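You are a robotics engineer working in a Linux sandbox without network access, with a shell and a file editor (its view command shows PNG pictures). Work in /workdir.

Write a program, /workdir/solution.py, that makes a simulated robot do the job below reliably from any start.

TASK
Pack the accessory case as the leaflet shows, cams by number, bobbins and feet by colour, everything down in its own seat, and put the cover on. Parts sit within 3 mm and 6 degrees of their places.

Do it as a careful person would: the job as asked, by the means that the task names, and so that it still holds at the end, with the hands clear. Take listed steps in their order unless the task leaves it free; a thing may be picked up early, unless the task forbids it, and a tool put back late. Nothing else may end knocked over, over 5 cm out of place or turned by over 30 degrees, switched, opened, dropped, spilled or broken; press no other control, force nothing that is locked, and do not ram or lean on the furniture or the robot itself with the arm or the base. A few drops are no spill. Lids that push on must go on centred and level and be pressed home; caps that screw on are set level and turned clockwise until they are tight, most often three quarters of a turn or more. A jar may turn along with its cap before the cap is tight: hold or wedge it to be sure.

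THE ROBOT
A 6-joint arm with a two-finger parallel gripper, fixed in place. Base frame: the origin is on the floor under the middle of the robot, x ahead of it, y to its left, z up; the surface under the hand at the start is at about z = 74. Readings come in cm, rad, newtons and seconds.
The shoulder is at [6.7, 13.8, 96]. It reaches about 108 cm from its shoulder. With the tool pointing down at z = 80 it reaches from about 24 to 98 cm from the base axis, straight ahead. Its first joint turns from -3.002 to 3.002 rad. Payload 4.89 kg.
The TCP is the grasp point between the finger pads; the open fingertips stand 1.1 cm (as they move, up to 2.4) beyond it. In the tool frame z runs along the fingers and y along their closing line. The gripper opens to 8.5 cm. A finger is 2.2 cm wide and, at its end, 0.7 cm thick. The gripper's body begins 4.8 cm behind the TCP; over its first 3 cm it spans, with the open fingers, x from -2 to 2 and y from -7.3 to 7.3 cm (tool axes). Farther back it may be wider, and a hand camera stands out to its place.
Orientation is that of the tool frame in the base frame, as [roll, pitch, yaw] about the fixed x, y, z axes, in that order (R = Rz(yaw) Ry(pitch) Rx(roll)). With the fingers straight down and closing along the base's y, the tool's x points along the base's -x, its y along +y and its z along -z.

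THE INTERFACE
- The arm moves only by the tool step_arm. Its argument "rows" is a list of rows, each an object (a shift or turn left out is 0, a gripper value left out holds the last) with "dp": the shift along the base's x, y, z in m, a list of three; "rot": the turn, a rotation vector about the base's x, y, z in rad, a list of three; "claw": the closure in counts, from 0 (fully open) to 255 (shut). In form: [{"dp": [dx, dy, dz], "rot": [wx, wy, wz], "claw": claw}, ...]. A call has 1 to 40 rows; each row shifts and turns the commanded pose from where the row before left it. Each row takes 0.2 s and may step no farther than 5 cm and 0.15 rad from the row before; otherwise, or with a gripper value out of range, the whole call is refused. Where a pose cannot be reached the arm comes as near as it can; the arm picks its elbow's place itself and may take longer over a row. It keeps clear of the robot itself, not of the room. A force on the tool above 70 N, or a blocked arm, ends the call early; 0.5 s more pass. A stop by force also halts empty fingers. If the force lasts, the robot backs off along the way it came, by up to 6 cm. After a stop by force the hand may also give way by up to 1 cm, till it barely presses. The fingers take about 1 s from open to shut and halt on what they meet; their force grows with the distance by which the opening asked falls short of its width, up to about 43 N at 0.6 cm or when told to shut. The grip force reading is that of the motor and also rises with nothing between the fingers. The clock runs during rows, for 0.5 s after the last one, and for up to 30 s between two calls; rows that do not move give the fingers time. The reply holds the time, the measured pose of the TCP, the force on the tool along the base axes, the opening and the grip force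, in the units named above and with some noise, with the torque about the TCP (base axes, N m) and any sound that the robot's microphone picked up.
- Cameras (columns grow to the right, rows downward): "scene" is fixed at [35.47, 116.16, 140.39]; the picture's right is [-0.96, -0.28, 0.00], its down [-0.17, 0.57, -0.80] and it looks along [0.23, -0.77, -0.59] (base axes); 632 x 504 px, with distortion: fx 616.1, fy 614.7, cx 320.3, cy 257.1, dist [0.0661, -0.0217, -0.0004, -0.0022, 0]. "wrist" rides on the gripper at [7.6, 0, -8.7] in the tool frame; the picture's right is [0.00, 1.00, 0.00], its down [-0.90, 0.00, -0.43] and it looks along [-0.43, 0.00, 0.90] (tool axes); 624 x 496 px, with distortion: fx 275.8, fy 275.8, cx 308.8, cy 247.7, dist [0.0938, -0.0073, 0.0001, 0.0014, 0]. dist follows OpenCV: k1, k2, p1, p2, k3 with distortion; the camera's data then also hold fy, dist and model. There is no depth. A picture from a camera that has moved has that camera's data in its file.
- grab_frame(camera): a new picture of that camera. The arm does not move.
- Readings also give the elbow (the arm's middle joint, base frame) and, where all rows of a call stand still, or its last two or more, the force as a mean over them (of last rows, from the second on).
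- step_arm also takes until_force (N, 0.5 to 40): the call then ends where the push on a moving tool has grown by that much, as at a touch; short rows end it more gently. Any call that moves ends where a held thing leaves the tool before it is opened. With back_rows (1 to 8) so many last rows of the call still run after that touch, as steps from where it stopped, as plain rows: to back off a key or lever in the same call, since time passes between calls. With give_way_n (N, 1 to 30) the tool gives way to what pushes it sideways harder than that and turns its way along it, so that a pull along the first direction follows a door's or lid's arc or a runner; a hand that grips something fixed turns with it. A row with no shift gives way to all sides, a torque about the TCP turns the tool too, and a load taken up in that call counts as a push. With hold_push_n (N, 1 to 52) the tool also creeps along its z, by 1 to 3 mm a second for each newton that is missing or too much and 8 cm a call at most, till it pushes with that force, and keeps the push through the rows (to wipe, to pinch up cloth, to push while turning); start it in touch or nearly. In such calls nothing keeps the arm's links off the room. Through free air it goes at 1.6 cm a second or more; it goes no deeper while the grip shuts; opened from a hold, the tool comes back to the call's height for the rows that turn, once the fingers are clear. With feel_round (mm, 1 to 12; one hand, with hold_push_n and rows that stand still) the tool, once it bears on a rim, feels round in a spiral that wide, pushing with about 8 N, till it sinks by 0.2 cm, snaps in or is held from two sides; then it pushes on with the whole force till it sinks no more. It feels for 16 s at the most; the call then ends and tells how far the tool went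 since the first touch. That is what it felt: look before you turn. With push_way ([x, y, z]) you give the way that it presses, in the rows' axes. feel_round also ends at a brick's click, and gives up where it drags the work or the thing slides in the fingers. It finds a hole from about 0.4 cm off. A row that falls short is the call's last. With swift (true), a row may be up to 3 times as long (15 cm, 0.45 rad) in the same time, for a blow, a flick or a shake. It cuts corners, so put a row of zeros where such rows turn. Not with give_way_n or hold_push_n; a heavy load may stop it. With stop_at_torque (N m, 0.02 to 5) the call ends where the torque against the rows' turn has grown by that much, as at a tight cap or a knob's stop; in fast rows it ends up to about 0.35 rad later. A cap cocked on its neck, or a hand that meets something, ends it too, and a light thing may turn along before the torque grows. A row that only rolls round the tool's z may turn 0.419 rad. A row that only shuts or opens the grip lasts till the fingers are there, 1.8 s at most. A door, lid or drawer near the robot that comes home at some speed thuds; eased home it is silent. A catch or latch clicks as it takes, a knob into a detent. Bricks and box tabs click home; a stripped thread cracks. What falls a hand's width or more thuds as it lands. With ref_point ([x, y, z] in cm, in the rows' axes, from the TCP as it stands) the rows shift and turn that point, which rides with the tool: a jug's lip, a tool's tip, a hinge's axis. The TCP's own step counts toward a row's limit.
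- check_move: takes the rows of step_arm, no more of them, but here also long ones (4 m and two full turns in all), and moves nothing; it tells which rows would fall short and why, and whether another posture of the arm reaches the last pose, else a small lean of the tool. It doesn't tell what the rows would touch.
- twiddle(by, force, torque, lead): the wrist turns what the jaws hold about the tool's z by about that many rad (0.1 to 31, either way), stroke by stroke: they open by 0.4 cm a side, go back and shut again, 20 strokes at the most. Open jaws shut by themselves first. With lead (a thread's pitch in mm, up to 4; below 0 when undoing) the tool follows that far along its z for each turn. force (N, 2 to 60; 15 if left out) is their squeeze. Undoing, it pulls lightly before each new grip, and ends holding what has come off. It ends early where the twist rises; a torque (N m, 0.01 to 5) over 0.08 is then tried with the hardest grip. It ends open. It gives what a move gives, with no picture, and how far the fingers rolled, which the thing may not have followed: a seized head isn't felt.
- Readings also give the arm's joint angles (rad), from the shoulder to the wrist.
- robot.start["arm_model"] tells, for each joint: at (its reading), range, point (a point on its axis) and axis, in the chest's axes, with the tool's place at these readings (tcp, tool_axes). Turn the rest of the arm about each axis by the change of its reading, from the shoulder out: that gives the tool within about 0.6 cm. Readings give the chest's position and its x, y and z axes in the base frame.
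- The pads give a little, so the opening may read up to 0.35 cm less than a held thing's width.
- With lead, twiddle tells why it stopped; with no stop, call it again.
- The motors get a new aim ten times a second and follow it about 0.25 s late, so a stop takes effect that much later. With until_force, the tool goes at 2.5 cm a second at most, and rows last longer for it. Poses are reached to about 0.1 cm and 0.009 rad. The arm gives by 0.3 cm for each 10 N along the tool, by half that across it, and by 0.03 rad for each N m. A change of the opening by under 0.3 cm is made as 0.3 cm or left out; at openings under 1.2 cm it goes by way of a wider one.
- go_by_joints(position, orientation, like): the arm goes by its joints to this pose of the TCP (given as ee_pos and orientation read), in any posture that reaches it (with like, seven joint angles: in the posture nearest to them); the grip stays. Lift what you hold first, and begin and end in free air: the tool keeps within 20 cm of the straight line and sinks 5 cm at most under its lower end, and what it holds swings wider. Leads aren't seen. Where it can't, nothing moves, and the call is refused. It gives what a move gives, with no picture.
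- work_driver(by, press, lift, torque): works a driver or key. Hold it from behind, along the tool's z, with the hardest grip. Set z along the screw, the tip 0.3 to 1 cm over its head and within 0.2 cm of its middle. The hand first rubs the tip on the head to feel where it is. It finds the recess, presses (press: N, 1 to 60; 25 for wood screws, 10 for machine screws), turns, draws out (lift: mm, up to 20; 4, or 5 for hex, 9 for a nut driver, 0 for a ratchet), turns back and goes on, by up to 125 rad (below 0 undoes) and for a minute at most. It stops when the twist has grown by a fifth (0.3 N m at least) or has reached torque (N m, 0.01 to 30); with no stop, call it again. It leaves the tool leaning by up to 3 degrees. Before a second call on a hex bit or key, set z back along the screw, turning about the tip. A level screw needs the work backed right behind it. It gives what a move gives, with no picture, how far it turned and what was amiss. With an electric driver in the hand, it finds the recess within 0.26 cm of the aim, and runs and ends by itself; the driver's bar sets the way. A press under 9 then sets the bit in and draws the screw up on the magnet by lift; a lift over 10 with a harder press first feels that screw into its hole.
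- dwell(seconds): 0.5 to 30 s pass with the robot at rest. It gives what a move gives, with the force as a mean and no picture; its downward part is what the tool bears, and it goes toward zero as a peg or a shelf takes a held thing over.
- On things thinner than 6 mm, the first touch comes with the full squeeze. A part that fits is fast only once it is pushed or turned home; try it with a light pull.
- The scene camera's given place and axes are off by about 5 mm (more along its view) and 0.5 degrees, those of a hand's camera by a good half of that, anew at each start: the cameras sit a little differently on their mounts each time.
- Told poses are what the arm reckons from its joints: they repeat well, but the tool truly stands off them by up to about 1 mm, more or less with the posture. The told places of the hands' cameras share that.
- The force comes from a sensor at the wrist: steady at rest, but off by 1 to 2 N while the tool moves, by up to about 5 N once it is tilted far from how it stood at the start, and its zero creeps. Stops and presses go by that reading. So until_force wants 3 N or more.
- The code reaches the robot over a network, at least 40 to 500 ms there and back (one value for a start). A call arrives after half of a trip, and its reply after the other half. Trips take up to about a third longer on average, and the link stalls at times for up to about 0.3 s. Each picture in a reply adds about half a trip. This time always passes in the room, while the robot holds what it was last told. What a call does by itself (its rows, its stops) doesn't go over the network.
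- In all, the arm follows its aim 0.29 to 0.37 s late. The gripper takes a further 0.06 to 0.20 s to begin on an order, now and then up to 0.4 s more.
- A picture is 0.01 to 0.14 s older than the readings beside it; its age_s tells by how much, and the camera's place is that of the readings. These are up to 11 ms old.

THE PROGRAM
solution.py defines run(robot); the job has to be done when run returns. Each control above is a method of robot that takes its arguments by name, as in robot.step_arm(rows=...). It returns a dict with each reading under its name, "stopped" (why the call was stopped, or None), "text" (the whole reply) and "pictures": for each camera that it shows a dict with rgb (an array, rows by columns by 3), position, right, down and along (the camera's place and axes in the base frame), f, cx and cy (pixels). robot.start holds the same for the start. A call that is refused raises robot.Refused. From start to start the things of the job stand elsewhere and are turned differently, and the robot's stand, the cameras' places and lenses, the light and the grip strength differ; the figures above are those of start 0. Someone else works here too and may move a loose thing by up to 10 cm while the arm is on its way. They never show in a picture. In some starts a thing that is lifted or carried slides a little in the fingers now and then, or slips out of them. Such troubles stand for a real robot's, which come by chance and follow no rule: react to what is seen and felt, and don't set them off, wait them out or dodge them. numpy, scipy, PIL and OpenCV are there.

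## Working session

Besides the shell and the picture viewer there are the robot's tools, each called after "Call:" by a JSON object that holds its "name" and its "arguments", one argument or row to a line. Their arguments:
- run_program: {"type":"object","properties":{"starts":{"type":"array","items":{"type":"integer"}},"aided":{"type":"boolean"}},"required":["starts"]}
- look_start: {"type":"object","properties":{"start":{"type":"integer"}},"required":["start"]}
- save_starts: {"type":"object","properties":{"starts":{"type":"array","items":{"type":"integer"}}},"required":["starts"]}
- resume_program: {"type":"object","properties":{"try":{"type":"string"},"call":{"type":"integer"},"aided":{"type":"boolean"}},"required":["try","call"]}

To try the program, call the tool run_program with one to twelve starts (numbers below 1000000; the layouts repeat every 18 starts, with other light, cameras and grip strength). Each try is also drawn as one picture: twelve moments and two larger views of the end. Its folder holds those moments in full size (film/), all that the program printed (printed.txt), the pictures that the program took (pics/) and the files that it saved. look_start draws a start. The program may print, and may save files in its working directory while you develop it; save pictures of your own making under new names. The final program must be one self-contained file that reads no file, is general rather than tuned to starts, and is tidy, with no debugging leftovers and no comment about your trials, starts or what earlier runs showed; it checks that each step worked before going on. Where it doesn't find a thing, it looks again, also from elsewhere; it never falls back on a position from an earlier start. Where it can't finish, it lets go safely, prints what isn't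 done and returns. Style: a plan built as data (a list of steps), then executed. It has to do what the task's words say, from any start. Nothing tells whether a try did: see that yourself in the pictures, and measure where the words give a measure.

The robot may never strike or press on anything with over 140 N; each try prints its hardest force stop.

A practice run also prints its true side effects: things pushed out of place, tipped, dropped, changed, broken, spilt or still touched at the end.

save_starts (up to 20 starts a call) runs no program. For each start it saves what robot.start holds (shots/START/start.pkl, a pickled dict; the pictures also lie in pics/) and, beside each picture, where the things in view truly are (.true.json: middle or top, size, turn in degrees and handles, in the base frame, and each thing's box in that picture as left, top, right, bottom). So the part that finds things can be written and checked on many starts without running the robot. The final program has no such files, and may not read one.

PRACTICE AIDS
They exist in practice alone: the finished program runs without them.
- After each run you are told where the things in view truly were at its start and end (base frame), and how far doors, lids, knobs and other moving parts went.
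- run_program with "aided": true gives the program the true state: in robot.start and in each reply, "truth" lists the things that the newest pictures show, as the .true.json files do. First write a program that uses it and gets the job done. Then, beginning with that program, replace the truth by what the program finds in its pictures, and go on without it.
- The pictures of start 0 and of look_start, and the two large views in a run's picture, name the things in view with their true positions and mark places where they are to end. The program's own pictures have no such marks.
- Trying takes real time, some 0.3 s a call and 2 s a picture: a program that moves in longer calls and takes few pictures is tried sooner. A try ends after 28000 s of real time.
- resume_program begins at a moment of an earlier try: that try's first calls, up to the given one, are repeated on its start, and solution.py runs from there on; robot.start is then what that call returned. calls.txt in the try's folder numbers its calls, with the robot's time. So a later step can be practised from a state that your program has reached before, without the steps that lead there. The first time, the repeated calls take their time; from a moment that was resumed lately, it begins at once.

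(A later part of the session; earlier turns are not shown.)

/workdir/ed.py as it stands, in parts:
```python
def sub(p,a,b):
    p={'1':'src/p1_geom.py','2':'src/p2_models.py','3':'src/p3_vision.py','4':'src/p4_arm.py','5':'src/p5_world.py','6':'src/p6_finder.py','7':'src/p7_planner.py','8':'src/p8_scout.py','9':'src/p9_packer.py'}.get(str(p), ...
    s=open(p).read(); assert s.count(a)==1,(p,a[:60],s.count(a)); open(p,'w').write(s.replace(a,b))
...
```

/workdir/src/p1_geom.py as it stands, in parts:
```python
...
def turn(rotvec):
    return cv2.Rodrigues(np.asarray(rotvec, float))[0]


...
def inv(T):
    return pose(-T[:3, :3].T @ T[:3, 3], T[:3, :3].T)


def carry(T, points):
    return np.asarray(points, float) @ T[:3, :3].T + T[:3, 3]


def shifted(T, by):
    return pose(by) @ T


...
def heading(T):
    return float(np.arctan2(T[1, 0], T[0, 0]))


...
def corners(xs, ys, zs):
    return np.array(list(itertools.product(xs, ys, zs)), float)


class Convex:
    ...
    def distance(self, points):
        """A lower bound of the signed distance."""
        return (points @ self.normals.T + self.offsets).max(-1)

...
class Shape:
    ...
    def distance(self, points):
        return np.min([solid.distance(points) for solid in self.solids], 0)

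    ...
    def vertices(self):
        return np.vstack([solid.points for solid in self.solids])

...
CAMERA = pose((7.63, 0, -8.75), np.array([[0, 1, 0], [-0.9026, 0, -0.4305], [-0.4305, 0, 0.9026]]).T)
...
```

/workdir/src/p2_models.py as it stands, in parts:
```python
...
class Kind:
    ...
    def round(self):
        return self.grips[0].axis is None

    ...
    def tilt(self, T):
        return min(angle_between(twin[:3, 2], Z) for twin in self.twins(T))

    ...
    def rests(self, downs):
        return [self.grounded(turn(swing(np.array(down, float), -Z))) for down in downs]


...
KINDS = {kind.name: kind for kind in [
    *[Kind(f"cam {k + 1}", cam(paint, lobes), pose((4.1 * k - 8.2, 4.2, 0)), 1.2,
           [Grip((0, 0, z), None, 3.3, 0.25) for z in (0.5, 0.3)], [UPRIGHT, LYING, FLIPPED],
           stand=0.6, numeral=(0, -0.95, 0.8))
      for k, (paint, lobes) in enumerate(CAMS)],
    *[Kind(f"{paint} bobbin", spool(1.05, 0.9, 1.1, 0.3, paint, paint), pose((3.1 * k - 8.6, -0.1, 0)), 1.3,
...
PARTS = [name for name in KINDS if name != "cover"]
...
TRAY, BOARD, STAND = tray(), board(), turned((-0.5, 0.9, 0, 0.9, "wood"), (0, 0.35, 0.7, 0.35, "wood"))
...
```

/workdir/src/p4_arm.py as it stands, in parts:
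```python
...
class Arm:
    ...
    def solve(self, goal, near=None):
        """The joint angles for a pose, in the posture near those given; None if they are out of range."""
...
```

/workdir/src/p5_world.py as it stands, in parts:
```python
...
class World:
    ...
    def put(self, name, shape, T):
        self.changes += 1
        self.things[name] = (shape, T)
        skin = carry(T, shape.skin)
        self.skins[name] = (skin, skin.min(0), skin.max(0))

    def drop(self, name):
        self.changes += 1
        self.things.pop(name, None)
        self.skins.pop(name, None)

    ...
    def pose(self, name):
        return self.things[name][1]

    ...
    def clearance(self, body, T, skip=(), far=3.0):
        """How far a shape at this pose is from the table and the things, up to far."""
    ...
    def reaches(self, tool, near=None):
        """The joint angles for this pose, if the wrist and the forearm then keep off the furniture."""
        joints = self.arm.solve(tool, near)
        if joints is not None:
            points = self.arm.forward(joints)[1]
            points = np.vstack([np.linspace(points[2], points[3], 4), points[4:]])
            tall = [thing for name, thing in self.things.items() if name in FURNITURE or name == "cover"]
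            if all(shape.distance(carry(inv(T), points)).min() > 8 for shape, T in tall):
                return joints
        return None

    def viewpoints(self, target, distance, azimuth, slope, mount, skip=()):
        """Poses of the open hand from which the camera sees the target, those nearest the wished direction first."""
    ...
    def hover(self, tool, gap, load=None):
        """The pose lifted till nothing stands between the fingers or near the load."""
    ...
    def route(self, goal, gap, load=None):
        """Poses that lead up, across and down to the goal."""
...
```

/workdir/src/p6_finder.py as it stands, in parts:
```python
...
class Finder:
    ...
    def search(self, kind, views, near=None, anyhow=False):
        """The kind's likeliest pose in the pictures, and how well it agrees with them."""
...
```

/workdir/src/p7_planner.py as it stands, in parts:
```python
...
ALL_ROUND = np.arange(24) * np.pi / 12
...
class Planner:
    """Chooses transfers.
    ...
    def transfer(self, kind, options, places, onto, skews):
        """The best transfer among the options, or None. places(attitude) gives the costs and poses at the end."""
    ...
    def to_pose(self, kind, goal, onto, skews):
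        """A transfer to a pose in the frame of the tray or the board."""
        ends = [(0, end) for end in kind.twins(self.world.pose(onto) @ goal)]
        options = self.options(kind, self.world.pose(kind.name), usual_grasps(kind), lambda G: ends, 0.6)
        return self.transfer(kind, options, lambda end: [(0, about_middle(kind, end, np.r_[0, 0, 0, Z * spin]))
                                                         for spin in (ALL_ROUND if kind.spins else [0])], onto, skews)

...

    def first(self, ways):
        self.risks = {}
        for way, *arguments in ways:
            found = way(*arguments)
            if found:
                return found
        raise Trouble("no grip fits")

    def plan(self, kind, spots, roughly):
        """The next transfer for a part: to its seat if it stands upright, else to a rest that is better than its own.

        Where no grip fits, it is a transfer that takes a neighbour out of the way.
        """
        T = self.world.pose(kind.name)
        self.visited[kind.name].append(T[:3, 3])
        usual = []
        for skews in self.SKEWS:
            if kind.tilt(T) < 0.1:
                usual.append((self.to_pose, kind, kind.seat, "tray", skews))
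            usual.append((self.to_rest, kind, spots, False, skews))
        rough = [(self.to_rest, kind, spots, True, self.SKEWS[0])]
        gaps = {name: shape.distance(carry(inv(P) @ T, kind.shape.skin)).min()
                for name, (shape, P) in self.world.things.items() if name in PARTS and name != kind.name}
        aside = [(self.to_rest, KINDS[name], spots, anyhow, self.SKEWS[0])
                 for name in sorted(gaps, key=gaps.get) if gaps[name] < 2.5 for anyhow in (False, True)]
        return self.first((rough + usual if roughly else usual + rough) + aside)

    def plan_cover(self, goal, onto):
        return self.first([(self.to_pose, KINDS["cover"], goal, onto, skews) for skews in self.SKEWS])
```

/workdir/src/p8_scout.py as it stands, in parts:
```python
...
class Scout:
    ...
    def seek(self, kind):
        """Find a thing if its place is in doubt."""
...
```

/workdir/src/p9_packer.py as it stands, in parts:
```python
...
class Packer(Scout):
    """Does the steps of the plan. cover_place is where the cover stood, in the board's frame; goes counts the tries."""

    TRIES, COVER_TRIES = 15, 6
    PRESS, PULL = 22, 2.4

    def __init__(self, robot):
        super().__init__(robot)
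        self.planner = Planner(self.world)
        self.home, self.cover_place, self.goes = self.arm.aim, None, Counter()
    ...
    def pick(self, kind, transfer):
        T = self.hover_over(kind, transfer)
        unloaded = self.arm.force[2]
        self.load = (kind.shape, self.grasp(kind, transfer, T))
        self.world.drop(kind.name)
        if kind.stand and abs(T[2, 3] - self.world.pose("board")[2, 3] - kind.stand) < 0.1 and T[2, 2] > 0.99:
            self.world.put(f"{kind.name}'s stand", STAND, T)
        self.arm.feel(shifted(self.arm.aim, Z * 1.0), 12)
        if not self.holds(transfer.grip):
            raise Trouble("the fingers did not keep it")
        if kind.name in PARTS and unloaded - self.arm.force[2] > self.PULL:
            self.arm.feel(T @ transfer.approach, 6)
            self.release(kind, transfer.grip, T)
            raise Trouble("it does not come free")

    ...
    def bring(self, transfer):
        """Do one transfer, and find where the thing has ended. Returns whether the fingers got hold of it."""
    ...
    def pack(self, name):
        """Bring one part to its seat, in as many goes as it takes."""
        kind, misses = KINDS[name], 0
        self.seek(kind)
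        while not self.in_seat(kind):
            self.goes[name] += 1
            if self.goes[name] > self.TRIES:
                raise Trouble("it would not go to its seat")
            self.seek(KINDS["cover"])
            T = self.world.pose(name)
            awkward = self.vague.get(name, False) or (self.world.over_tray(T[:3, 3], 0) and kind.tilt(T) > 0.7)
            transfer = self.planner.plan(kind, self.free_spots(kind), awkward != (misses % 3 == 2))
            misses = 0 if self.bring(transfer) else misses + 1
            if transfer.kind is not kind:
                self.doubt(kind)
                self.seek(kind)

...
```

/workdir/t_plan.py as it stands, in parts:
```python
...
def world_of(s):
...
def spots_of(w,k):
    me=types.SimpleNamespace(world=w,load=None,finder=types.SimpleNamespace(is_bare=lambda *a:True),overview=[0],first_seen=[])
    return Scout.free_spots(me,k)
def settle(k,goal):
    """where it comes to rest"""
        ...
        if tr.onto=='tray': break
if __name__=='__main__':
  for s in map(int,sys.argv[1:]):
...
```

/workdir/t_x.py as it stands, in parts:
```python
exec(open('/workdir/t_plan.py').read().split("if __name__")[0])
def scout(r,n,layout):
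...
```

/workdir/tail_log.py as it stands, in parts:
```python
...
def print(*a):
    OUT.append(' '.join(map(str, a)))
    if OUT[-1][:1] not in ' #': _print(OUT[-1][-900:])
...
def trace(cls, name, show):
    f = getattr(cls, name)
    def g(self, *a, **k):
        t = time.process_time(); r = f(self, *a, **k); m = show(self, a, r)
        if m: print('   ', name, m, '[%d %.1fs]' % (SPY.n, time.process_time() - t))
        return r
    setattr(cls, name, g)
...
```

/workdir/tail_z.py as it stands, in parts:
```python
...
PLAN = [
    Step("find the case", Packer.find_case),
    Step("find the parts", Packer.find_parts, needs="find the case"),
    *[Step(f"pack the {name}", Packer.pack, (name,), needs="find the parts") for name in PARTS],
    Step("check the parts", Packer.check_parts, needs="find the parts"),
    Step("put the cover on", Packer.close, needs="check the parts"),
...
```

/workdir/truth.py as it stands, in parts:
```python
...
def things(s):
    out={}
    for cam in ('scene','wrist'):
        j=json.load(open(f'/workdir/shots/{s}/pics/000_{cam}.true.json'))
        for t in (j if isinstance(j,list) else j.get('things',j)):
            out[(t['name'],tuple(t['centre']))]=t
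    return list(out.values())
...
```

```bash
cd /workdir; cat > t_way.py <<'EOF'
"""random resting places: do the routes of the planned transfers exist?"""
exec(open('/workdir/t_plan.py').read().split("if __name__")[0])
from multiprocessing import Pool
def put_arm(w,T):
    j=w.arm.solve(T); q=np.zeros(7); q[w.arm.moving]=j; w.arm.reading={**w.arm.reading,'joint angles':q}; w.arm.aim=T
def scene(seed):
    rng=np.random.default_rng(seed); s=int(rng.choice([3,6,12,13,int(rng.integers(18)),int(rng.integers(18))])); w=world_of(s); i=int(rng.integers(9,16)) if seed%3 else int(rng.integers(16)); name=PARTS[i]; k=KINDS[name]
    for n in PARTS[:i]:
        if KINDS[n].stand: w.put(n+"'s stand",STAND,w.pose(n))
        w.put(n,KINDS[n].shape,w.pose('tray')@KINDS[n].seat)
    if k.stand: w.put(name+"'s stand",STAND,w.pose(name))
    w.drop(name); B=w.pose('board')
    for _ in range(3000):
        rest=pose(R=turn(Z*rng.uniform(0,7)))@k.rests([k.downs[rng.integers(0,len(k.downs))]])[0]
        x=rng.uniform(-22,13); T=B@pose((x,rng.uniform(-35,35),.02-1.2*(x<-15.45)))@rest
        if w.clearance(k.shape,T,('board',)*(x>-13),.5)>0: break
    w.put(name,k.shape,T); return s,w,k
def one(seed):
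    s,w,k=scene(seed); p=Planner(w); out=[]; n=k.name
    for stage in range(5):
        P=w.pose(n)[:3,3]; o=np.arctan2(P[1],P[0])
        v=next(w.viewpoints(P,22,o+.9,.5,CAMERA,[n]),None)
        if v is not None: put_arm(w,v)
        try: tr=p.plan(k,spots_of(w,k),False)
        except Trouble as e: out.append((seed,s,n,stage,'plan',str(e))); break
        T=w.pose(tr.kind.name); a=T@tr.approach; goal=w.pose(tr.onto)@tr.goal; b=goal@inv(tr.hold); load=(tr.kind.shape,tr.hold)
        def attempt(what,goal,gap,load):
            t=time.process_time()
            try: r=w.route(goal,gap,load); out.append((seed,s,n,stage,what,'ok',len(r),time.process_time()-t))
            except Trouble as e:
                out.append((seed,s,n,stage,what,str(e),w.arm.aim[:3,3],w.arm.joints,goal[:3,3],w.arm.solve(goal),time.process_time()-t))
        attempt('to',w.hover(a,tr.opening),tr.opening,None)
        w.drop(tr.kind.name); put_arm(w,shifted(a,Z))
        attempt('carry',w.hover(b,tr.grip.width,load),tr.grip.width,load)
        w.put(tr.kind.name,tr.kind.shape,goal if tr.onto=='tray' else settle(tr.kind,goal))
        if tr.onto=='tray': break
    return out
if __name__=='__main__':
    with Pool(2) as p: R=sum(p.map(one,range(int(sys.argv[1]),int(sys.argv[2])),chunksize=2),[])
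    print(Counter((r[4],r[5]) for r in R), 'rows %.1f'%np.mean([r[6] for r in R if r[5]=='ok']), 'time %.2f max %.1f'%(np.mean([r[-1] for r in R if r[4]!='plan']),max(r[-1] for r in R if r[4]!='plan')))
    for r in R:
        if r[5]!='ok': print(*r)
EOF
export OMP_NUM_THREADS=1 OPENBLAS_NUM_THREADS=1; time python t_way.py 0 300
```

```text
Counter({('to', 'ok'): 520, ('carry', 'ok'): 519, ('plan', 'no grip fits'): 5, ('carry', 'there is no free way'): 1}) rows 18.8 time 0.03 max 0.3
27 6 black bobbin 0 plan no grip fits
96 14 white foot 0 plan no grip fits
180 13 brass foot 0 plan no grip fits
273 12 brush 0 plan no grip fits
278 12 grey foot 1 carry there is no free way [73.3  43.62 78.52] [ 0.65  1.35  0.46  1.23  2.5  -0.89] [74.61 38.74 85.81] [ 0.14  0.83  1.26  1.99  0.88 -1.73] 0.30150608700000703
293 13 needle tube 0 plan no grip fits
real	4m0.336s
user	6m37.436s
sys	0m0.372s
```

```bash
cd /workdir; export OMP_NUM_THREADS=1 OPENBLAS_NUM_THREADS=1; cat > t_y.py <<'EOF'
exec(open('/workdir/t_way.py').read().rsplit("if __name__",1)[0])
for seed in map(int,sys.argv[1:]):
    s,w,k=scene(seed); T=w.pose(k.name); L=inv(w.pose('board'))@T
    gaps={n:round(float(sh.distance(carry(inv(P)@T,k.shape.skin)).min()),1) for n,(sh,P) in w.things.items() if n!=k.name}
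    print(seed,s,k.name,'board xy',carry(L,k.shape.middle),'abs',T[:3,3],'tilt %.0f yaw %.0f'%(np.degrees(k.tilt(T)),np.degrees(heading(T))),{n:g for n,g in gaps.items() if g<5})
EOF
python t_y.py 27 96 180 273 293
```

```text
27 6 black bobbin board xy [10.59 20.28  1.05] abs [91.01 53.91 76.25] tilt 90 yaw 49 {'board': 0.0, 'leaflet': 4.6, 'cover': 1.0}
96 14 white foot board xy [11.64 28.63  0.66] abs [90.7  51.92 76.05] tilt 99 yaw -143 {'board': 0.0, 'leaflet': 4.2, 'cover': 1.2}
180 13 brass foot board xy [11.68 25.18  1.5 ] abs [97.72 49.76 76.77] tilt 94 yaw 119 {'board': 0.0, 'leaflet': 3.1, 'cover': 2.0}
273 12 brush board xy [12.02 22.05  0.72] abs [97.02 46.05 75.22] tilt 0 yaw -95 {'board': 0.0, 'leaflet': 3.3, 'cover': 2.5}
293 13 needle tube board xy [10.28 28.69  2.52] abs [95.28 52.69 75.22] tilt 0 yaw 120 {'board': 0.0, 'cover': 1.1}
```

```bash
cd /workdir; export OMP_NUM_THREADS=1 OPENBLAS_NUM_THREADS=1; cat > t_y.py <<'EOF'
exec(open('/workdir/t_way.py').read().rsplit("if __name__",1)[0])
def cell(a):
    s,x,y=a; w=world_of(s); k=KINDS['reel']
    for n in PARTS[:13]:
        if KINDS[n].stand: w.put(n+"'s stand",STAND,w.pose(n))
        w.put(n,KINDS[n].shape,w.pose('tray')@KINDS[n].seat)
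    w.put('reel',k.shape,w.pose('board')@pose((x,y,0))); P=w.pose('reel')[:3,3]; o=np.arctan2(P[1],P[0])
    nv=sum(next(w.viewpoints(P,22,o+d,.5,CAMERA,['reel']),None) is not None for d in (-.9,.9))
    try: tr=Planner(w).plan(k,spots_of(w,k),False); return tr.onto[0]+str(nv)
    except Trouble: return 'X'+str(nv)
ys=(11,14,17,20,23); xs=(10.5,11.5,12.5,13.5)
with Pool(2) as p:
    for s in (4,10,13):
        R=p.map(cell,[(s,x,y) for x in xs for y in ys]); print('layout',s); print(np.array(R).reshape(len(xs),-1))
EOF
time python t_y.py
```

```text
Still running in the background as job /tmp/bash_jobs.1000/356048dcfdec (pid 10747).
```

```bash
cat /tmp/bash_jobs.1000/356048dcfdec/stdout /tmp/bash_jobs.1000/356048dcfdec/stderr
```

```text
layout 4
[['t2' 't2' 't2' 'b2' 'b2']
 ['t2' 't2' 't2' 't2' 't2']
 ['t2' 't2' 't2' 't2' 't2']
 ['t2' 't2' 't2' 't2' 't2']]
layout 10
[['t2' 't2' 'b2' 'X2' 'X2']
 ['t2' 't2' 'b2' 'X2' 'X2']
 ['t2' 't2' 'b2' 'b2' 'b2']
 ['t2' 't2' 'b2' 'b2' 'b2']]
layout 13
[['t2' 't2' 'X2' 'X2' 'X2']
 ['t2' 't2' 'X2' 'X2' 'X2']
 ['t2' 't2' 'b2' 'b2' 'X2']
 ['t2' 't2' 'b2' 'b2' 'b2']]

real	10m41.405s
user	19m59.946s
sys	0m0.750s
```

```bash
cd /workdir; python - <<'EOF'
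import glob, re
for f in sorted(glob.glob('runs/0[12]*/trace.txt')):
    L = open(f).read().split('\n')
    for i, l in enumerate(L):
        m = re.match(r'(.*): (it is not where it was|the fingers did not get it)', l)
        if m:
            n = m.group(1); rest = [x for x in L[i:i + 30] if x.startswith('    inspect ' + n)]
            prev = [x for x in L[max(0, i - 12):i] if x.startswith('#')]
            plans = [x for x in L[max(0, i - 12):i] if 'plan ' in x]
            if prev and len(plans) <= 2 and rest:
                a = re.search(r'\[([^\]]*)\]', rest[0]).group(1)
                good = [x for x in rest if 'False' not in x]
                b = re.findall(r'\[([^\]]*)\]', good[0])[1] if good else ''
                try:
                    A = list(map(float, a.split())); B = list(map(float, b.split()))
                    if abs(A[0]-B[0]) + abs(A[1]-B[1]) > 1: print(f[5:-10], n, m.group(2)[:10], A[:2], 'moved', round(B[0] - A[0], 1), round(B[1] - A[1], 1))
                except Exception as e: pass
EOF
```

```text
020_start4 brush the finger [56.74, 68.33] moved 3.0 -7.6
020_start6 grey foot the finger [60.99, 48.72] moved -2.0 6.6
023_start9 cam 2 the finger [81.72, 0.11] moved 0.4 -0.9
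024_start3 reel it is not  [87.85, 29.25] moved -3.6 -7.1
026_start181 reel it is not  [92.45, -0.45] moved -0.7 -9.2
026_start187 reel it is not  [84.75, 30.01] moved 0.2 6.2
026_start190 brass foot it is not  [58.04, 27.96] moved -4.8 2.8
026_start191 white foot it is not  [63.46, 30.44] moved -5.3 1.2
027_start193 white foot the finger [64.63, 40.64] moved -5.7 -6.4
027_start194 grey foot the finger [67.2, 42.88] moved 2.1 -4.9
027_start200 reel it is not  [75.32, 25.24] moved -4.0 -8.0
027_start208 reel it is not  [91.97, 39.26] moved -5.8 2.3
```

```bash
cd /workdir; cat ed.py; cat tail_d.py | cut -c1-200; cat tail_a.py; python - <<'EOF'
from ed import *
sub(7, '''    def first(self, ways):
''', '''    def cover_off(self, point):
        """A transfer that takes the cover, if it stands near this point, to a free place of the board farther off."""
        cover, board = KINDS["cover"], self.world.pose("board")
        here, point = inv(board) @ self.world.pose("cover"), carry(inv(board), point)
        gap = cover.shape.distance(carry(inv(here), point))
        for shift in sorted(corners(range(-8, 9), range(-8, 9), (0,)), key=norm) if gap < 6 else ():
            goal = shifted(here, shift)
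            if (cover.shape.distance(carry(inv(goal), point)) > gap + 4.5
                    and (abs(carry(goal, cover.shape.vertices)) < BOARD.vertices.max(0))[:, :2].all()
                    and self.world.clearance(cover.shape, board @ goal, ("cover", "board"), 1) > 0.9):
                return self.to_pose(cover, goal, "board", self.SKEWS[0])
        return None

    def first(self, ways):
''')
sub(7, '''                 for name in sorted(gaps, key=gaps.get) if gaps[name] < 2.5 for anyhow in (False, True)]
''', '''                 for name in sorted(gaps, key=gaps.get) if gaps[name] < 2.5 for anyhow in (False, True)]
        aside.append((self.cover_off, carry(T, kind.shape.middle)))
''')
sub(9, '''            misses = 0 if self.bring(transfer) else misses + 1
''', '''            if transfer.kind.name == "cover":
                self.cover_place = transfer.goal
            misses = 0 if self.bring(transfer) else misses + 1
''')
sub(9, '''cover_place is where the cover stood, in the board's frame; goes counts the tries.''', '''cover_place is where the cover waits, in the board's frame; goes counts the tries.''')
EOF
```

```text
def sub(p,a,b):
    p={'1':'src/p1_geom.py','2':'src/p2_models.py','3':'src/p3_vision.py','4':'src/p4_arm.py','5':'src/p5_world.py','6':'src/p6_finder.py','7':'src/p7_planner.py','8':'src/p8_scout.py','9':'src/p9_packer.py'}.get(str(p),p)
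    s=open(p).read(); assert s.count(a)==1,(p,a[:60],s.count(a)); open(p,'w').write(s.replace(a,b))
def cut(p,a,b,new):
    """replace from marker a up to (not including) marker b; b None: to the end"""
    p={'1':'src/p1_geom.py','2':'src/p2_models.py','3':'src/p3_vision.py','4':'src/p4_arm.py','5':'src/p5_world.py','6':'src/p6_finder.py','7':'src/p7_planner.py','8':'src/p8_scout.py','9':'src/p9_packer.py'}.get(str(p),p)
    s=open(p).read(); assert s.count(a)==1,(p,a[:60],s.count(a)); i=s.index(a); j=len(s) if b is None else s.index(b,i+1)
    open(p,'w').write(s[:i]+new+s[j:])


# DEV: lets parts fall on purpose, to practise finding and taking them again
DROP = dict(left=None)
def _truth(robot):
    return getattr(robot, 'last_truth', None)
_insert, _follow = Packer.insert, Arm.follow
RNG = None
def insert(self, kind, transfer):
    global RNG, FALLS
    if RNG is None:
        RNG = np.random.default_rng(int(self.world.pose('tray')[0, 3] * 1000) + SEED)
        FALLS = list(RNG.choice(PARTS[:9], FALLS[0], replace=False)) + list(RNG.choice(PARTS[9:], FALLS[1], replace=False))
    if kind.name not in DROP and kind.name in FALLS:
        DROP[kind.name] = True
        DROP['left'] = (kind, RNG.uniform(*WHERE), transfer.grip)
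    _insert(self, kind, transfer)
def follow(self, poses, **guards):
    if DROP['left'] is None or guards or len(poses) < 4: return _follow(self, poses, **guards)
    kind, share, grip = DROP['left']; DROP['left'] = None
    start = self.aim[:2, 3]; way = [norm(T[:2, 3] - start) for T in poses]
    k = min(int(np.searchsorted(way, share * way[-1])), len(poses) - 1)
    rows = []
    for i, T in enumerate(poses[:k + 3]):
        rows.append({"dp": ((T[:3, 3] - self.aim[:3, 3]) / 100).tolist(), "rot": rotvec(T[:3, :3] @ self.aim[:3, :3].T).tolist()}); self.aim = T
        if i == k: rows[-1]['claw'] = int(255 * max(0, 1 - (grip.width + 1.0) / OPEN_GAP))
    for i in range(0, len(rows), 40): self.call(rows[i:i + 40])
    self.fingers(grip.width - grip.squeeze); self.aim = self.tool
    print('    DROPPED', kind.name, 'at', poses[k][:3, 3], '[%d]' % SPY.n)
    self.reading['stopped'] = 'the held thing left the tool'
    return 'the held thing left the tool'
Packer.insert, Arm.follow = insert, follow
_pack = Packer.pack
def pack(self, name):
    t = SPY.t
    try: _pack(self, name)
    finally: print('    took', name, '%.0f s' % (SPY.t - t))
Packer.pack = pack
for _s in PLAN:
    if _s.action.__name__ in ('g', 'pack') and _s.arguments: _s.action = pack
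SEED, WHERE, FALLS = 3, (0.2, 1.0), (2, 2)
_run = run
def run(robot): spied(robot, _run)
```

```bash
cd /workdir; cat > tail_f.py <<'EOF'


# DEV: puts a part into the strip behind the cover before it is packed
STAGE = {}
_pack = Packer.pack
def stage(self, name, x, y):
    cover, kind, W = KINDS['cover'], KINDS[name], self.world
    self.seek(cover); self.seek(kind)
    was = self.cover_place = inv(W.pose('board')) @ W.pose('cover')
    for dx in (-7, -6, -5, -4):
        goal = shifted(was, X * dx)
        if W.clearance(cover.shape, W.pose('board') @ goal, ('cover', 'board'), 1) > .5: break
    else: return print('STAGE no room')
    self.bring(self.planner.plan_cover(goal, 'board'))
    self.planner.risks = {}
    for spin in ALL_ROUND[::6]:
        tr = self.planner.to_pose(kind, pose((x, y, 0), turn(Z * (spin + np.pi / 2))), 'board', (0,))
        if tr: self.bring(tr); break
    self.bring(self.planner.plan_cover(was, 'board'))
    self.cover_place = None
    print('STAGED', name, (inv(W.pose('board')) @ W.pose(name))[:3, 3], (inv(W.pose('board')) @ W.pose('cover'))[:3, 3])
def pack(self, name):
    if not STAGE:
        far, side = self.world.pose('tray')[:2, 3].round()
        key = tuple(self.world.pose('reel')[:2, 3].round())
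        STAGE.update({'reel': (11.5, 20), 'oiler': (11.2, 26)} if key[1] > 35 else {'needle tube': (10.6, 27), 'brush': (11.5, 23)})
    if name in STAGE and STAGE[name]:
        place, STAGE[name] = STAGE[name], None
        try: stage(self, name, *place)
        except Trouble as e: print('STAGE failed', e)
    _pack(self, name)
Packer.pack = pack
for _s in PLAN:
    if _s.action.__name__ in ('g', 'pack') and _s.arguments: _s.action = pack
EOF
./mk tail_log.py tail_z.py tail_f.py tail_a.py; export OMP_NUM_THREADS=1 OPENBLAS_NUM_THREADS=1; cat > t_y.py <<'EOF'
exec(open('/workdir/t_way.py').read().rsplit("if __name__",1)[0])
def go(seed):
    s,w,k=scene(seed); p=Planner(w); t=time.time(); out=[seed,k.name]
    for stage in range(5):
        try: tr=p.plan(k,spots_of(w,k),False)
        except Trouble as e: out.append(str(e)); break
        goal=w.pose(tr.onto)@tr.goal; out.append((tr.kind.name,tr.onto,(goal-w.pose(tr.kind.name))[:2,3].round(1),round(time.time()-t)))
        w.put(tr.kind.name,tr.kind.shape,goal if tr.onto=='tray' or tr.kind.name=='cover' else settle(tr.kind,goal))
        if tr.onto=='tray': break
    return out
with Pool(2) as p:
    for r in p.map(go,[27,96,180,273,293],1): print(*r)
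EOF
time python t_y.py
```

```text
27 black bobbin no grip fits
96 white foot no grip fits
180 brass foot ('cover', 'board', array([-5., -3.]), 11) ('brass foot', 'board', array([-20.7, -60.8]), 19) ('brass foot', 'board', array([-0.7,  0. ]), 19) ('brass foot', 'tray', array([-0.7, 40.3]), 19)
273 brush ('cover', 'board', array([-5.,  0.]), 11) no grip fits
293 needle tube ('cover', 'board', array([-5.,  0.]), 105) ('needle tube', 'board', array([-19.9, -66.1]), 141) ('needle tube', 'board', array([0.5, 2.3]), 141) ('needle tube', 'tray', array([-0.7, 33.7]), 141)
real	2m44.310s
user	3m28.439s
sys	0m0.340s
```

Call:
{"name": "run_program", "arguments": {
  "starts": [13,10,3,16],
  "aided": true
}}

```text
start 13: the program ran to its end; ended at 1175 s after 544 calls; force stops 0; side effects: none; picture: runs/034_start13/film.png
truly, at the start (base frame, cm): stitch cam middle [86.0, 0.5, 76.2], turned -90.0 degrees; stitch cam middle [79.5, 7.5, 76.2], turned -90.0 degrees; stitch cam middle [79.5, -6.5, 76.2], turned -90.0 degrees; stitch cam middle [73.0, 0.5, 76.2], turned -90.0 degrees; stitch cam middle [86.0, 7.5, 76.2], turned -90.0 degrees; wound bobbin middle [73.0, -6.5, 76.2], turned -90.0 degrees; wound bobbin middle [73.0, 7.5, 76.2], turned -90.0 degrees; wound bobbin middle [86.0, -6.5, 76.2], turned -90.0 degrees; wound bobbin middle [79.5, 0.5, 76.2], turned -90.0 degrees; zigzag foot middle [76.5, 40.8, 76.4], turned 94.0 degrees; roller foot middle [73.5, 52.4, 76.4], turned -90.0 degrees; glide foot middle [64.6, 40.6, 75.2], turned 137.0 degrees; waxed thread reel middle [96.9, 36.7, 77.3], turned -54.0 degrees; oiler middle [90.8, -1.1, 77.8], turned -178.0 degrees; needle tube middle [96.4, -1.1, 77.7], turned -90.0 degrees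; race brush middle [73.7, 60.6, 75.9], turned 13.0 degrees
truly, at the end (base frame, cm): accessory case cover middle [79.5, 24.0, 80.8], turned -90.0 degrees
white foot: the fingers did not get it
STAGED reel [11.36 19.99 -0.  ] [ 1.75 26.26 -0.  ]
STAGED oiler [11.14 25.91 -0.  ] [-3.16 25.94 -0.  ]
The case is packed and its cover is on.
calls 544 pics 123 cpu 218

start 10: the program ran to its end; ended at 1307 s after 580 calls; force stops 0; side effects: none; picture: runs/034_start10/film.png
truly, at the start (base frame, cm): stitch cam middle [81.0, 5.5, 76.2], turned -90.0 degrees; stitch cam middle [74.5, 12.5, 76.2], turned -90.0 degrees; stitch cam middle [74.5, -1.5, 76.2], turned -90.0 degrees; stitch cam middle [68.0, 5.5, 76.2], turned -90.0 degrees; stitch cam middle [81.0, 12.5, 76.2], turned -90.0 degrees; wound bobbin middle [68.0, -1.5, 76.2], turned -90.0 degrees; wound bobbin middle [68.0, 12.5, 76.2], turned -90.0 degrees; wound bobbin middle [81.0, -1.5, 76.2], turned -90.0 degrees; wound bobbin middle [74.5, 5.5, 76.2], turned -90.0 degrees; zigzag foot middle [61.8, 30.8, 74.6], turned -163.0 degrees; roller foot middle [58.0, 28.0, 75.2], turned -67.0 degrees; glide foot middle [60.7, 14.7, 75.2], turned -10.0 degrees; waxed thread reel middle [91.8, 39.4, 77.3], turned -2.0 degrees; oiler middle [77.3, -8.3, 77.8], turned 0.0 degrees; needle tube middle [88.8, 4.8, 77.7], turned -173.0 degrees; race brush middle [66.5, 58.8, 75.9], turned 96.0 degrees
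truly, at the end (base frame, cm): accessory case cover middle [74.5, 29.1, 80.8], turned -90.0 degrees; accessory case base middle [74.5, 29.0, 77.7], turned -90.0 degrees
brass foot: it is not where it was
STAGED reel [11.35 19.9  -0.  ] [ 1.71 26.53 -0.  ]
STAGED oiler [11.02 26.19 -0.  ] [-3.46 26.26 -0.  ]
The case is packed and its cover is on.
calls 580 pics 131 cpu 159

start 3: the program ran to its end; ended at 1016 s after 517 calls; force stops 0; side effects: none; picture: runs/034_start3/film.png
truly, at the start (base frame, cm): stitch cam middle [81.0, 10.5, 76.2], turned -90.0 degrees; stitch cam middle [74.5, 17.5, 76.2], turned -90.0 degrees; stitch cam middle [74.5, 3.5, 76.2], turned -90.0 degrees; stitch cam middle [68.0, 10.5, 76.2], turned -90.0 degrees; stitch cam middle [81.0, 17.5, 76.2], turned -90.0 degrees; wound bobbin middle [68.0, 3.5, 76.2], turned -90.0 degrees; wound bobbin middle [68.0, 17.5, 76.2], turned -90.0 degrees; wound bobbin middle [81.0, 3.5, 76.2], turned -90.0 degrees; wound bobbin middle [74.5, 10.5, 76.2], turned -90.0 degrees; zigzag foot middle [71.3, 53.9, 76.4], turned -36.0 degrees; roller foot middle [69.1, 48.2, 76.4], turned -7.0 degrees; glide foot middle [61.9, 45.0, 75.2], turned 58.0 degrees; waxed thread reel middle [87.9, 29.3, 77.3], turned 8.0 degrees; oiler middle [94.1, 5.6, 77.8], turned 77.0 degrees; needle tube middle [78.5, -0.4, 77.7], turned -61.0 degrees; race brush middle [67.7, 70.6, 75.9], turned 56.0 degrees
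truly, at the end (base frame, cm): accessory case cover middle [74.5, 34.0, 80.8], turned -90.0 degrees; accessory case base middle [74.5, 34.0, 77.7], turned -90.0 degrees; blue shorts middle [74.6, -19.5, 77.1], its own corners (two of the hem, then the upper outer ends) [[73.4, -25.2, 74.5], [73.8, -14.2, 74.5], [76.6, -15.5, 77.3], [78.7, -15.6, 74.5]], the middle of its top edge [72.6, -10.3, 77.8], 25% lying open; accessory case board middle [80.0, 34.0, 75.2], turned -90.0 degrees; grey mending basket middle [76.0, -19.4, 77.0], turned -90.0 degrees
cam 2: stopped in row 10: the held thing left the tool; the commanded pose is now the measured one
STAGED brush [-12.23  36.46   0.  ] [ 1.5  26.55 -0.  ]
STAGED needle tube [ -1.4  -34.42   0.  ] [ 1.36 26.42 -0.  ]
The case is packed and its cover is on.
calls 517 pics 116 cpu 104

start 16: the program ran to its end; ended at 1161 s after 493 calls; force stops 0; side effects: none; picture: runs/034_start16/film.png
truly, at the start (base frame, cm): stitch cam middle [71.0, -4.5, 76.2], turned -90.0 degrees; stitch cam middle [64.5, 2.5, 76.2], turned -90.0 degrees; stitch cam middle [64.5, -11.5, 76.2], turned -90.0 degrees; stitch cam middle [58.0, -4.5, 76.2], turned -90.0 degrees; stitch cam middle [71.0, 2.5, 76.2], turned -90.0 degrees; wound bobbin middle [58.0, -11.5, 76.2], turned -90.0 degrees; wound bobbin middle [58.0, 2.5, 76.2], turned -90.0 degrees; wound bobbin middle [71.0, -11.5, 76.2], turned -90.0 degrees; wound bobbin middle [64.5, -4.5, 76.2], turned -90.0 degrees; zigzag foot middle [51.6, 33.5, 75.2], turned -17.0 degrees; roller foot middle [60.2, 56.7, 76.4], turned -73.0 degrees; glide foot middle [49.8, 8.5, 75.2], turned -81.0 degrees; waxed thread reel middle [77.4, 3.0, 77.3],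 turned 83.0 degrees; oiler middle [72.6, -16.3, 77.8], turned 138.0 degrees; needle tube middle [64.5, -16.6, 77.7], turned -162.0 degrees; race brush middle [56.7, 49.9, 75.9], turned -121.0 degrees
truly, at the end (base frame, cm): accessory case cover middle [64.5, 19.1, 80.8], turned -90.0 degrees; blue shorts middle [64.6, -34.5, 77.1], its own corners (two of the hem, then the upper outer ends) [[63.4, -40.2, 74.5], [63.8, -29.2, 74.5], [66.6, -30.5, 77.3], [68.7, -30.6, 74.5]], the middle of its top edge [62.6, -25.3, 77.8], 25% lying open; grey mending basket middle [66.0, -34.4, 77.0], turned -90.0 degrees; folded blue shorts middle [42.0, -52.2, 76.3], turned -90.0 degrees
grey foot: the fingers did not get it
STAGED brush [-13.23  30.8    0.  ] [ 1.55 26.43 -0.  ]
STAGED needle tube [10.58 27.11 -0.  ] [ 1.48 26.4  -0.  ]
The case is packed and its cover is on.
calls 493 pics 111 cpu 71
```

```bash
cd /workdir; for s in 13 10 16; do echo "== $s"; sed -n '/STAGED/,$p' runs/034_start$s/trace.txt | grep -E "STAGED|plan |^#|^[a-z]" | cut -c1-140; done; grep -h "check_parts " runs/034_start13/trace.txt | tail -1 | cut -c1-900; diff -r src_bak_2350 src; ./mk tail_z.py; awk 'length>120' solution.py | wc -l; grep -n -i -E "DEV|truth|open\(|pickle" solution.py
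```

```text
== 13
STAGED reel [11.36 19.99 -0.  ] [ 1.75 26.26 -0.  ]
# pack reel t742 [369]
    plan cover onto board open 3.00 w 1.6 grip [0.   0.   1.28] lean 30/30 skew 0 [369 40.1s]
    plan reel onto tray open 4.40 w 3.0 grip [ 0.   -0.    1.51] lean 30/30 skew 0 [393 6.2s]
# pack needle tube t866 [412]
    plan needle tube onto tray open 2.88 w 1.5 grip [-0.3  -0.    1.58] lean 0/0 skew 0 [412 0.4s]
STAGED oiler [11.14 25.91 -0.  ] [-3.16 25.94 -0.  ]
# pack oiler t1032 [488]
    plan oiler onto tray open 3.80 w 2.4 grip [-0.3   0.    1.65] lean 30/30 skew 15 [488 76.8s]
# check_parts  t1104 [512]
# close  t1119 [519]
calls 544 pics 123 cpu 218
== 10
STAGED reel [11.35 19.9  -0.  ] [ 1.71 26.53 -0.  ]
# pack reel t863 [397]
    plan cover onto board open 3.00 w 1.6 grip [0.   0.   1.28] lean 30/30 skew 0 [397 41.8s]
    plan reel onto tray open 4.40 w 3.0 grip [-0.    0.    1.51] lean 30/30 skew 0 [419 5.9s]
# pack needle tube t1014 [455]
    plan needle tube onto tray open 2.88 w 1.5 grip [0.   0.   1.58] lean 0/0 skew 0 [455 0.1s]
STAGED oiler [11.02 26.19 -0.  ] [-3.46 26.26 -0.  ]
# pack oiler t1182 [529]
    plan oiler onto tray open 3.80 w 2.4 grip [ 0.   -0.    1.95] lean 30/30 skew 0 [529 11.1s]
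# check_parts  t1232 [547]
# close  t1251 [556]
calls 580 pics 131 cpu 159
== 16
STAGED brush [-13.23  30.8    0.  ] [ 1.55 26.43 -0.  ]
# pack brush t770 [327]
    plan brush onto tray open 2.40 w 1.0 grip [0.   0.   2.33] lean 0/0 skew 0 [327 0.1s]
# pack reel t815 [347]
    plan reel onto tray open 4.40 w 3.0 grip [0.   0.   1.51] lean 0/0 skew 0 [347 0.1s]
STAGED needle tube [10.58 27.11 -0.  ] [ 1.48 26.4  -0.  ]
# pack needle tube t987 [420]
    plan needle tube onto tray open 2.88 w 1.5 grip [0.   0.   1.58] lean 0/0 skew 0 [420 0.1s]
# pack oiler t1031 [441]
    plan oiler onto tray open 3.80 w 2.4 grip [0.   0.   1.65] lean 0/0 skew 0 [441 0.1s]
# check_parts  t1072 [459]
# close  t1088 [466]
calls 493 pics 111 cpu 71
    check_parts cam1 [83.7, 32.2, 77.2] y-90 t0 | cam2 [83.7, 28.1, 77.2] y-90 t0 | cam3 [83.7, 24.0, 77.2] y-89 t0 | cam4 [83.7, 19.9, 77.2] y-89 t0 | cam5 [83.7, 15.8, 77.2] y-90 t0 | blan [79.4, 32.6, 77.3] y-120 t0 | pinn [79.4, 29.5, 77.3] y-14 t0 | tean [79.4, 26.4, 77.3] y-90 t0 | oran [79.4, 23.3, 77.3] y-90 t0 | gret [75.3, 32.6, 78.0] y-90 t0 | brat [75.3, 29.3, 78.0] y-90 t0 | whit [75.2, 26.0, 78.0] y-90 t0 | bruh [75.1, 17.4, 77.5] y-89 t0 | reel [79.4, 19.5, 78.9] y-9 t0 | neee [75.2, 22.7, 79.3] y-89 t0 | oilr [79.5, 15.5, 79.4] y137 t0 [519 2.4s]
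diff -r src_bak_2350/p7_planner.py src/p7_planner.py
182a183,195
>     def cover_off(self, point):
>         """A transfer that takes the cover, if it stands near this point, to a free place of the board farther off."""
>         cover, board = KINDS["cover"], self.world.pose("board")
>         here, point = inv(board) @ self.world.pose("cover"), carry(inv(board), point)
>         gap = cover.shape.distance(carry(inv(here), point))
>         for shift in sorted(corners(range(-8, 9), range(-8, 9), (0,)), key=norm) if gap < 6 else ():
>             goal = shifted(here, shift)
>             if (cover.shape.distance(carry(inv(goal), point)) > gap + 4.5
>                     and (abs(carry(goal, cover.shape.vertices)) < BOARD.vertices.max(0))[:, :2].all()
>                     and self.world.clearance(cover.shape, board @ goal, ("cover", "board"), 1) > 0.9):
>                 return self.to_pose(cover, goal, "board", self.SKEWS[0])
>         return None
> 
207a221
>         aside.append((self.cover_off, carry(T, kind.shape.middle)))
diff -r src_bak_2350/p9_packer.py src/p9_packer.py
24c24
<     """Does the steps of the plan. cover_place is where the cover stood, in the board's frame; goes counts the tries."""
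---
>     """Does the steps of the plan. cover_place is where the cover waits, in the board's frame; goes counts the tries."""
255a256,257
>             if transfer.kind.name == "cover":
>                 self.cover_place = transfer.goal
0
```

```bash
cd /workdir; cp solution.py final_candidate_3.py; cp -r src src_bak_0230; md5sum solution.py; wc -l solution.py
```

```text
31012b7bd87956f743afffd7c0b0dbc6  solution.py
2306 solution.py
```

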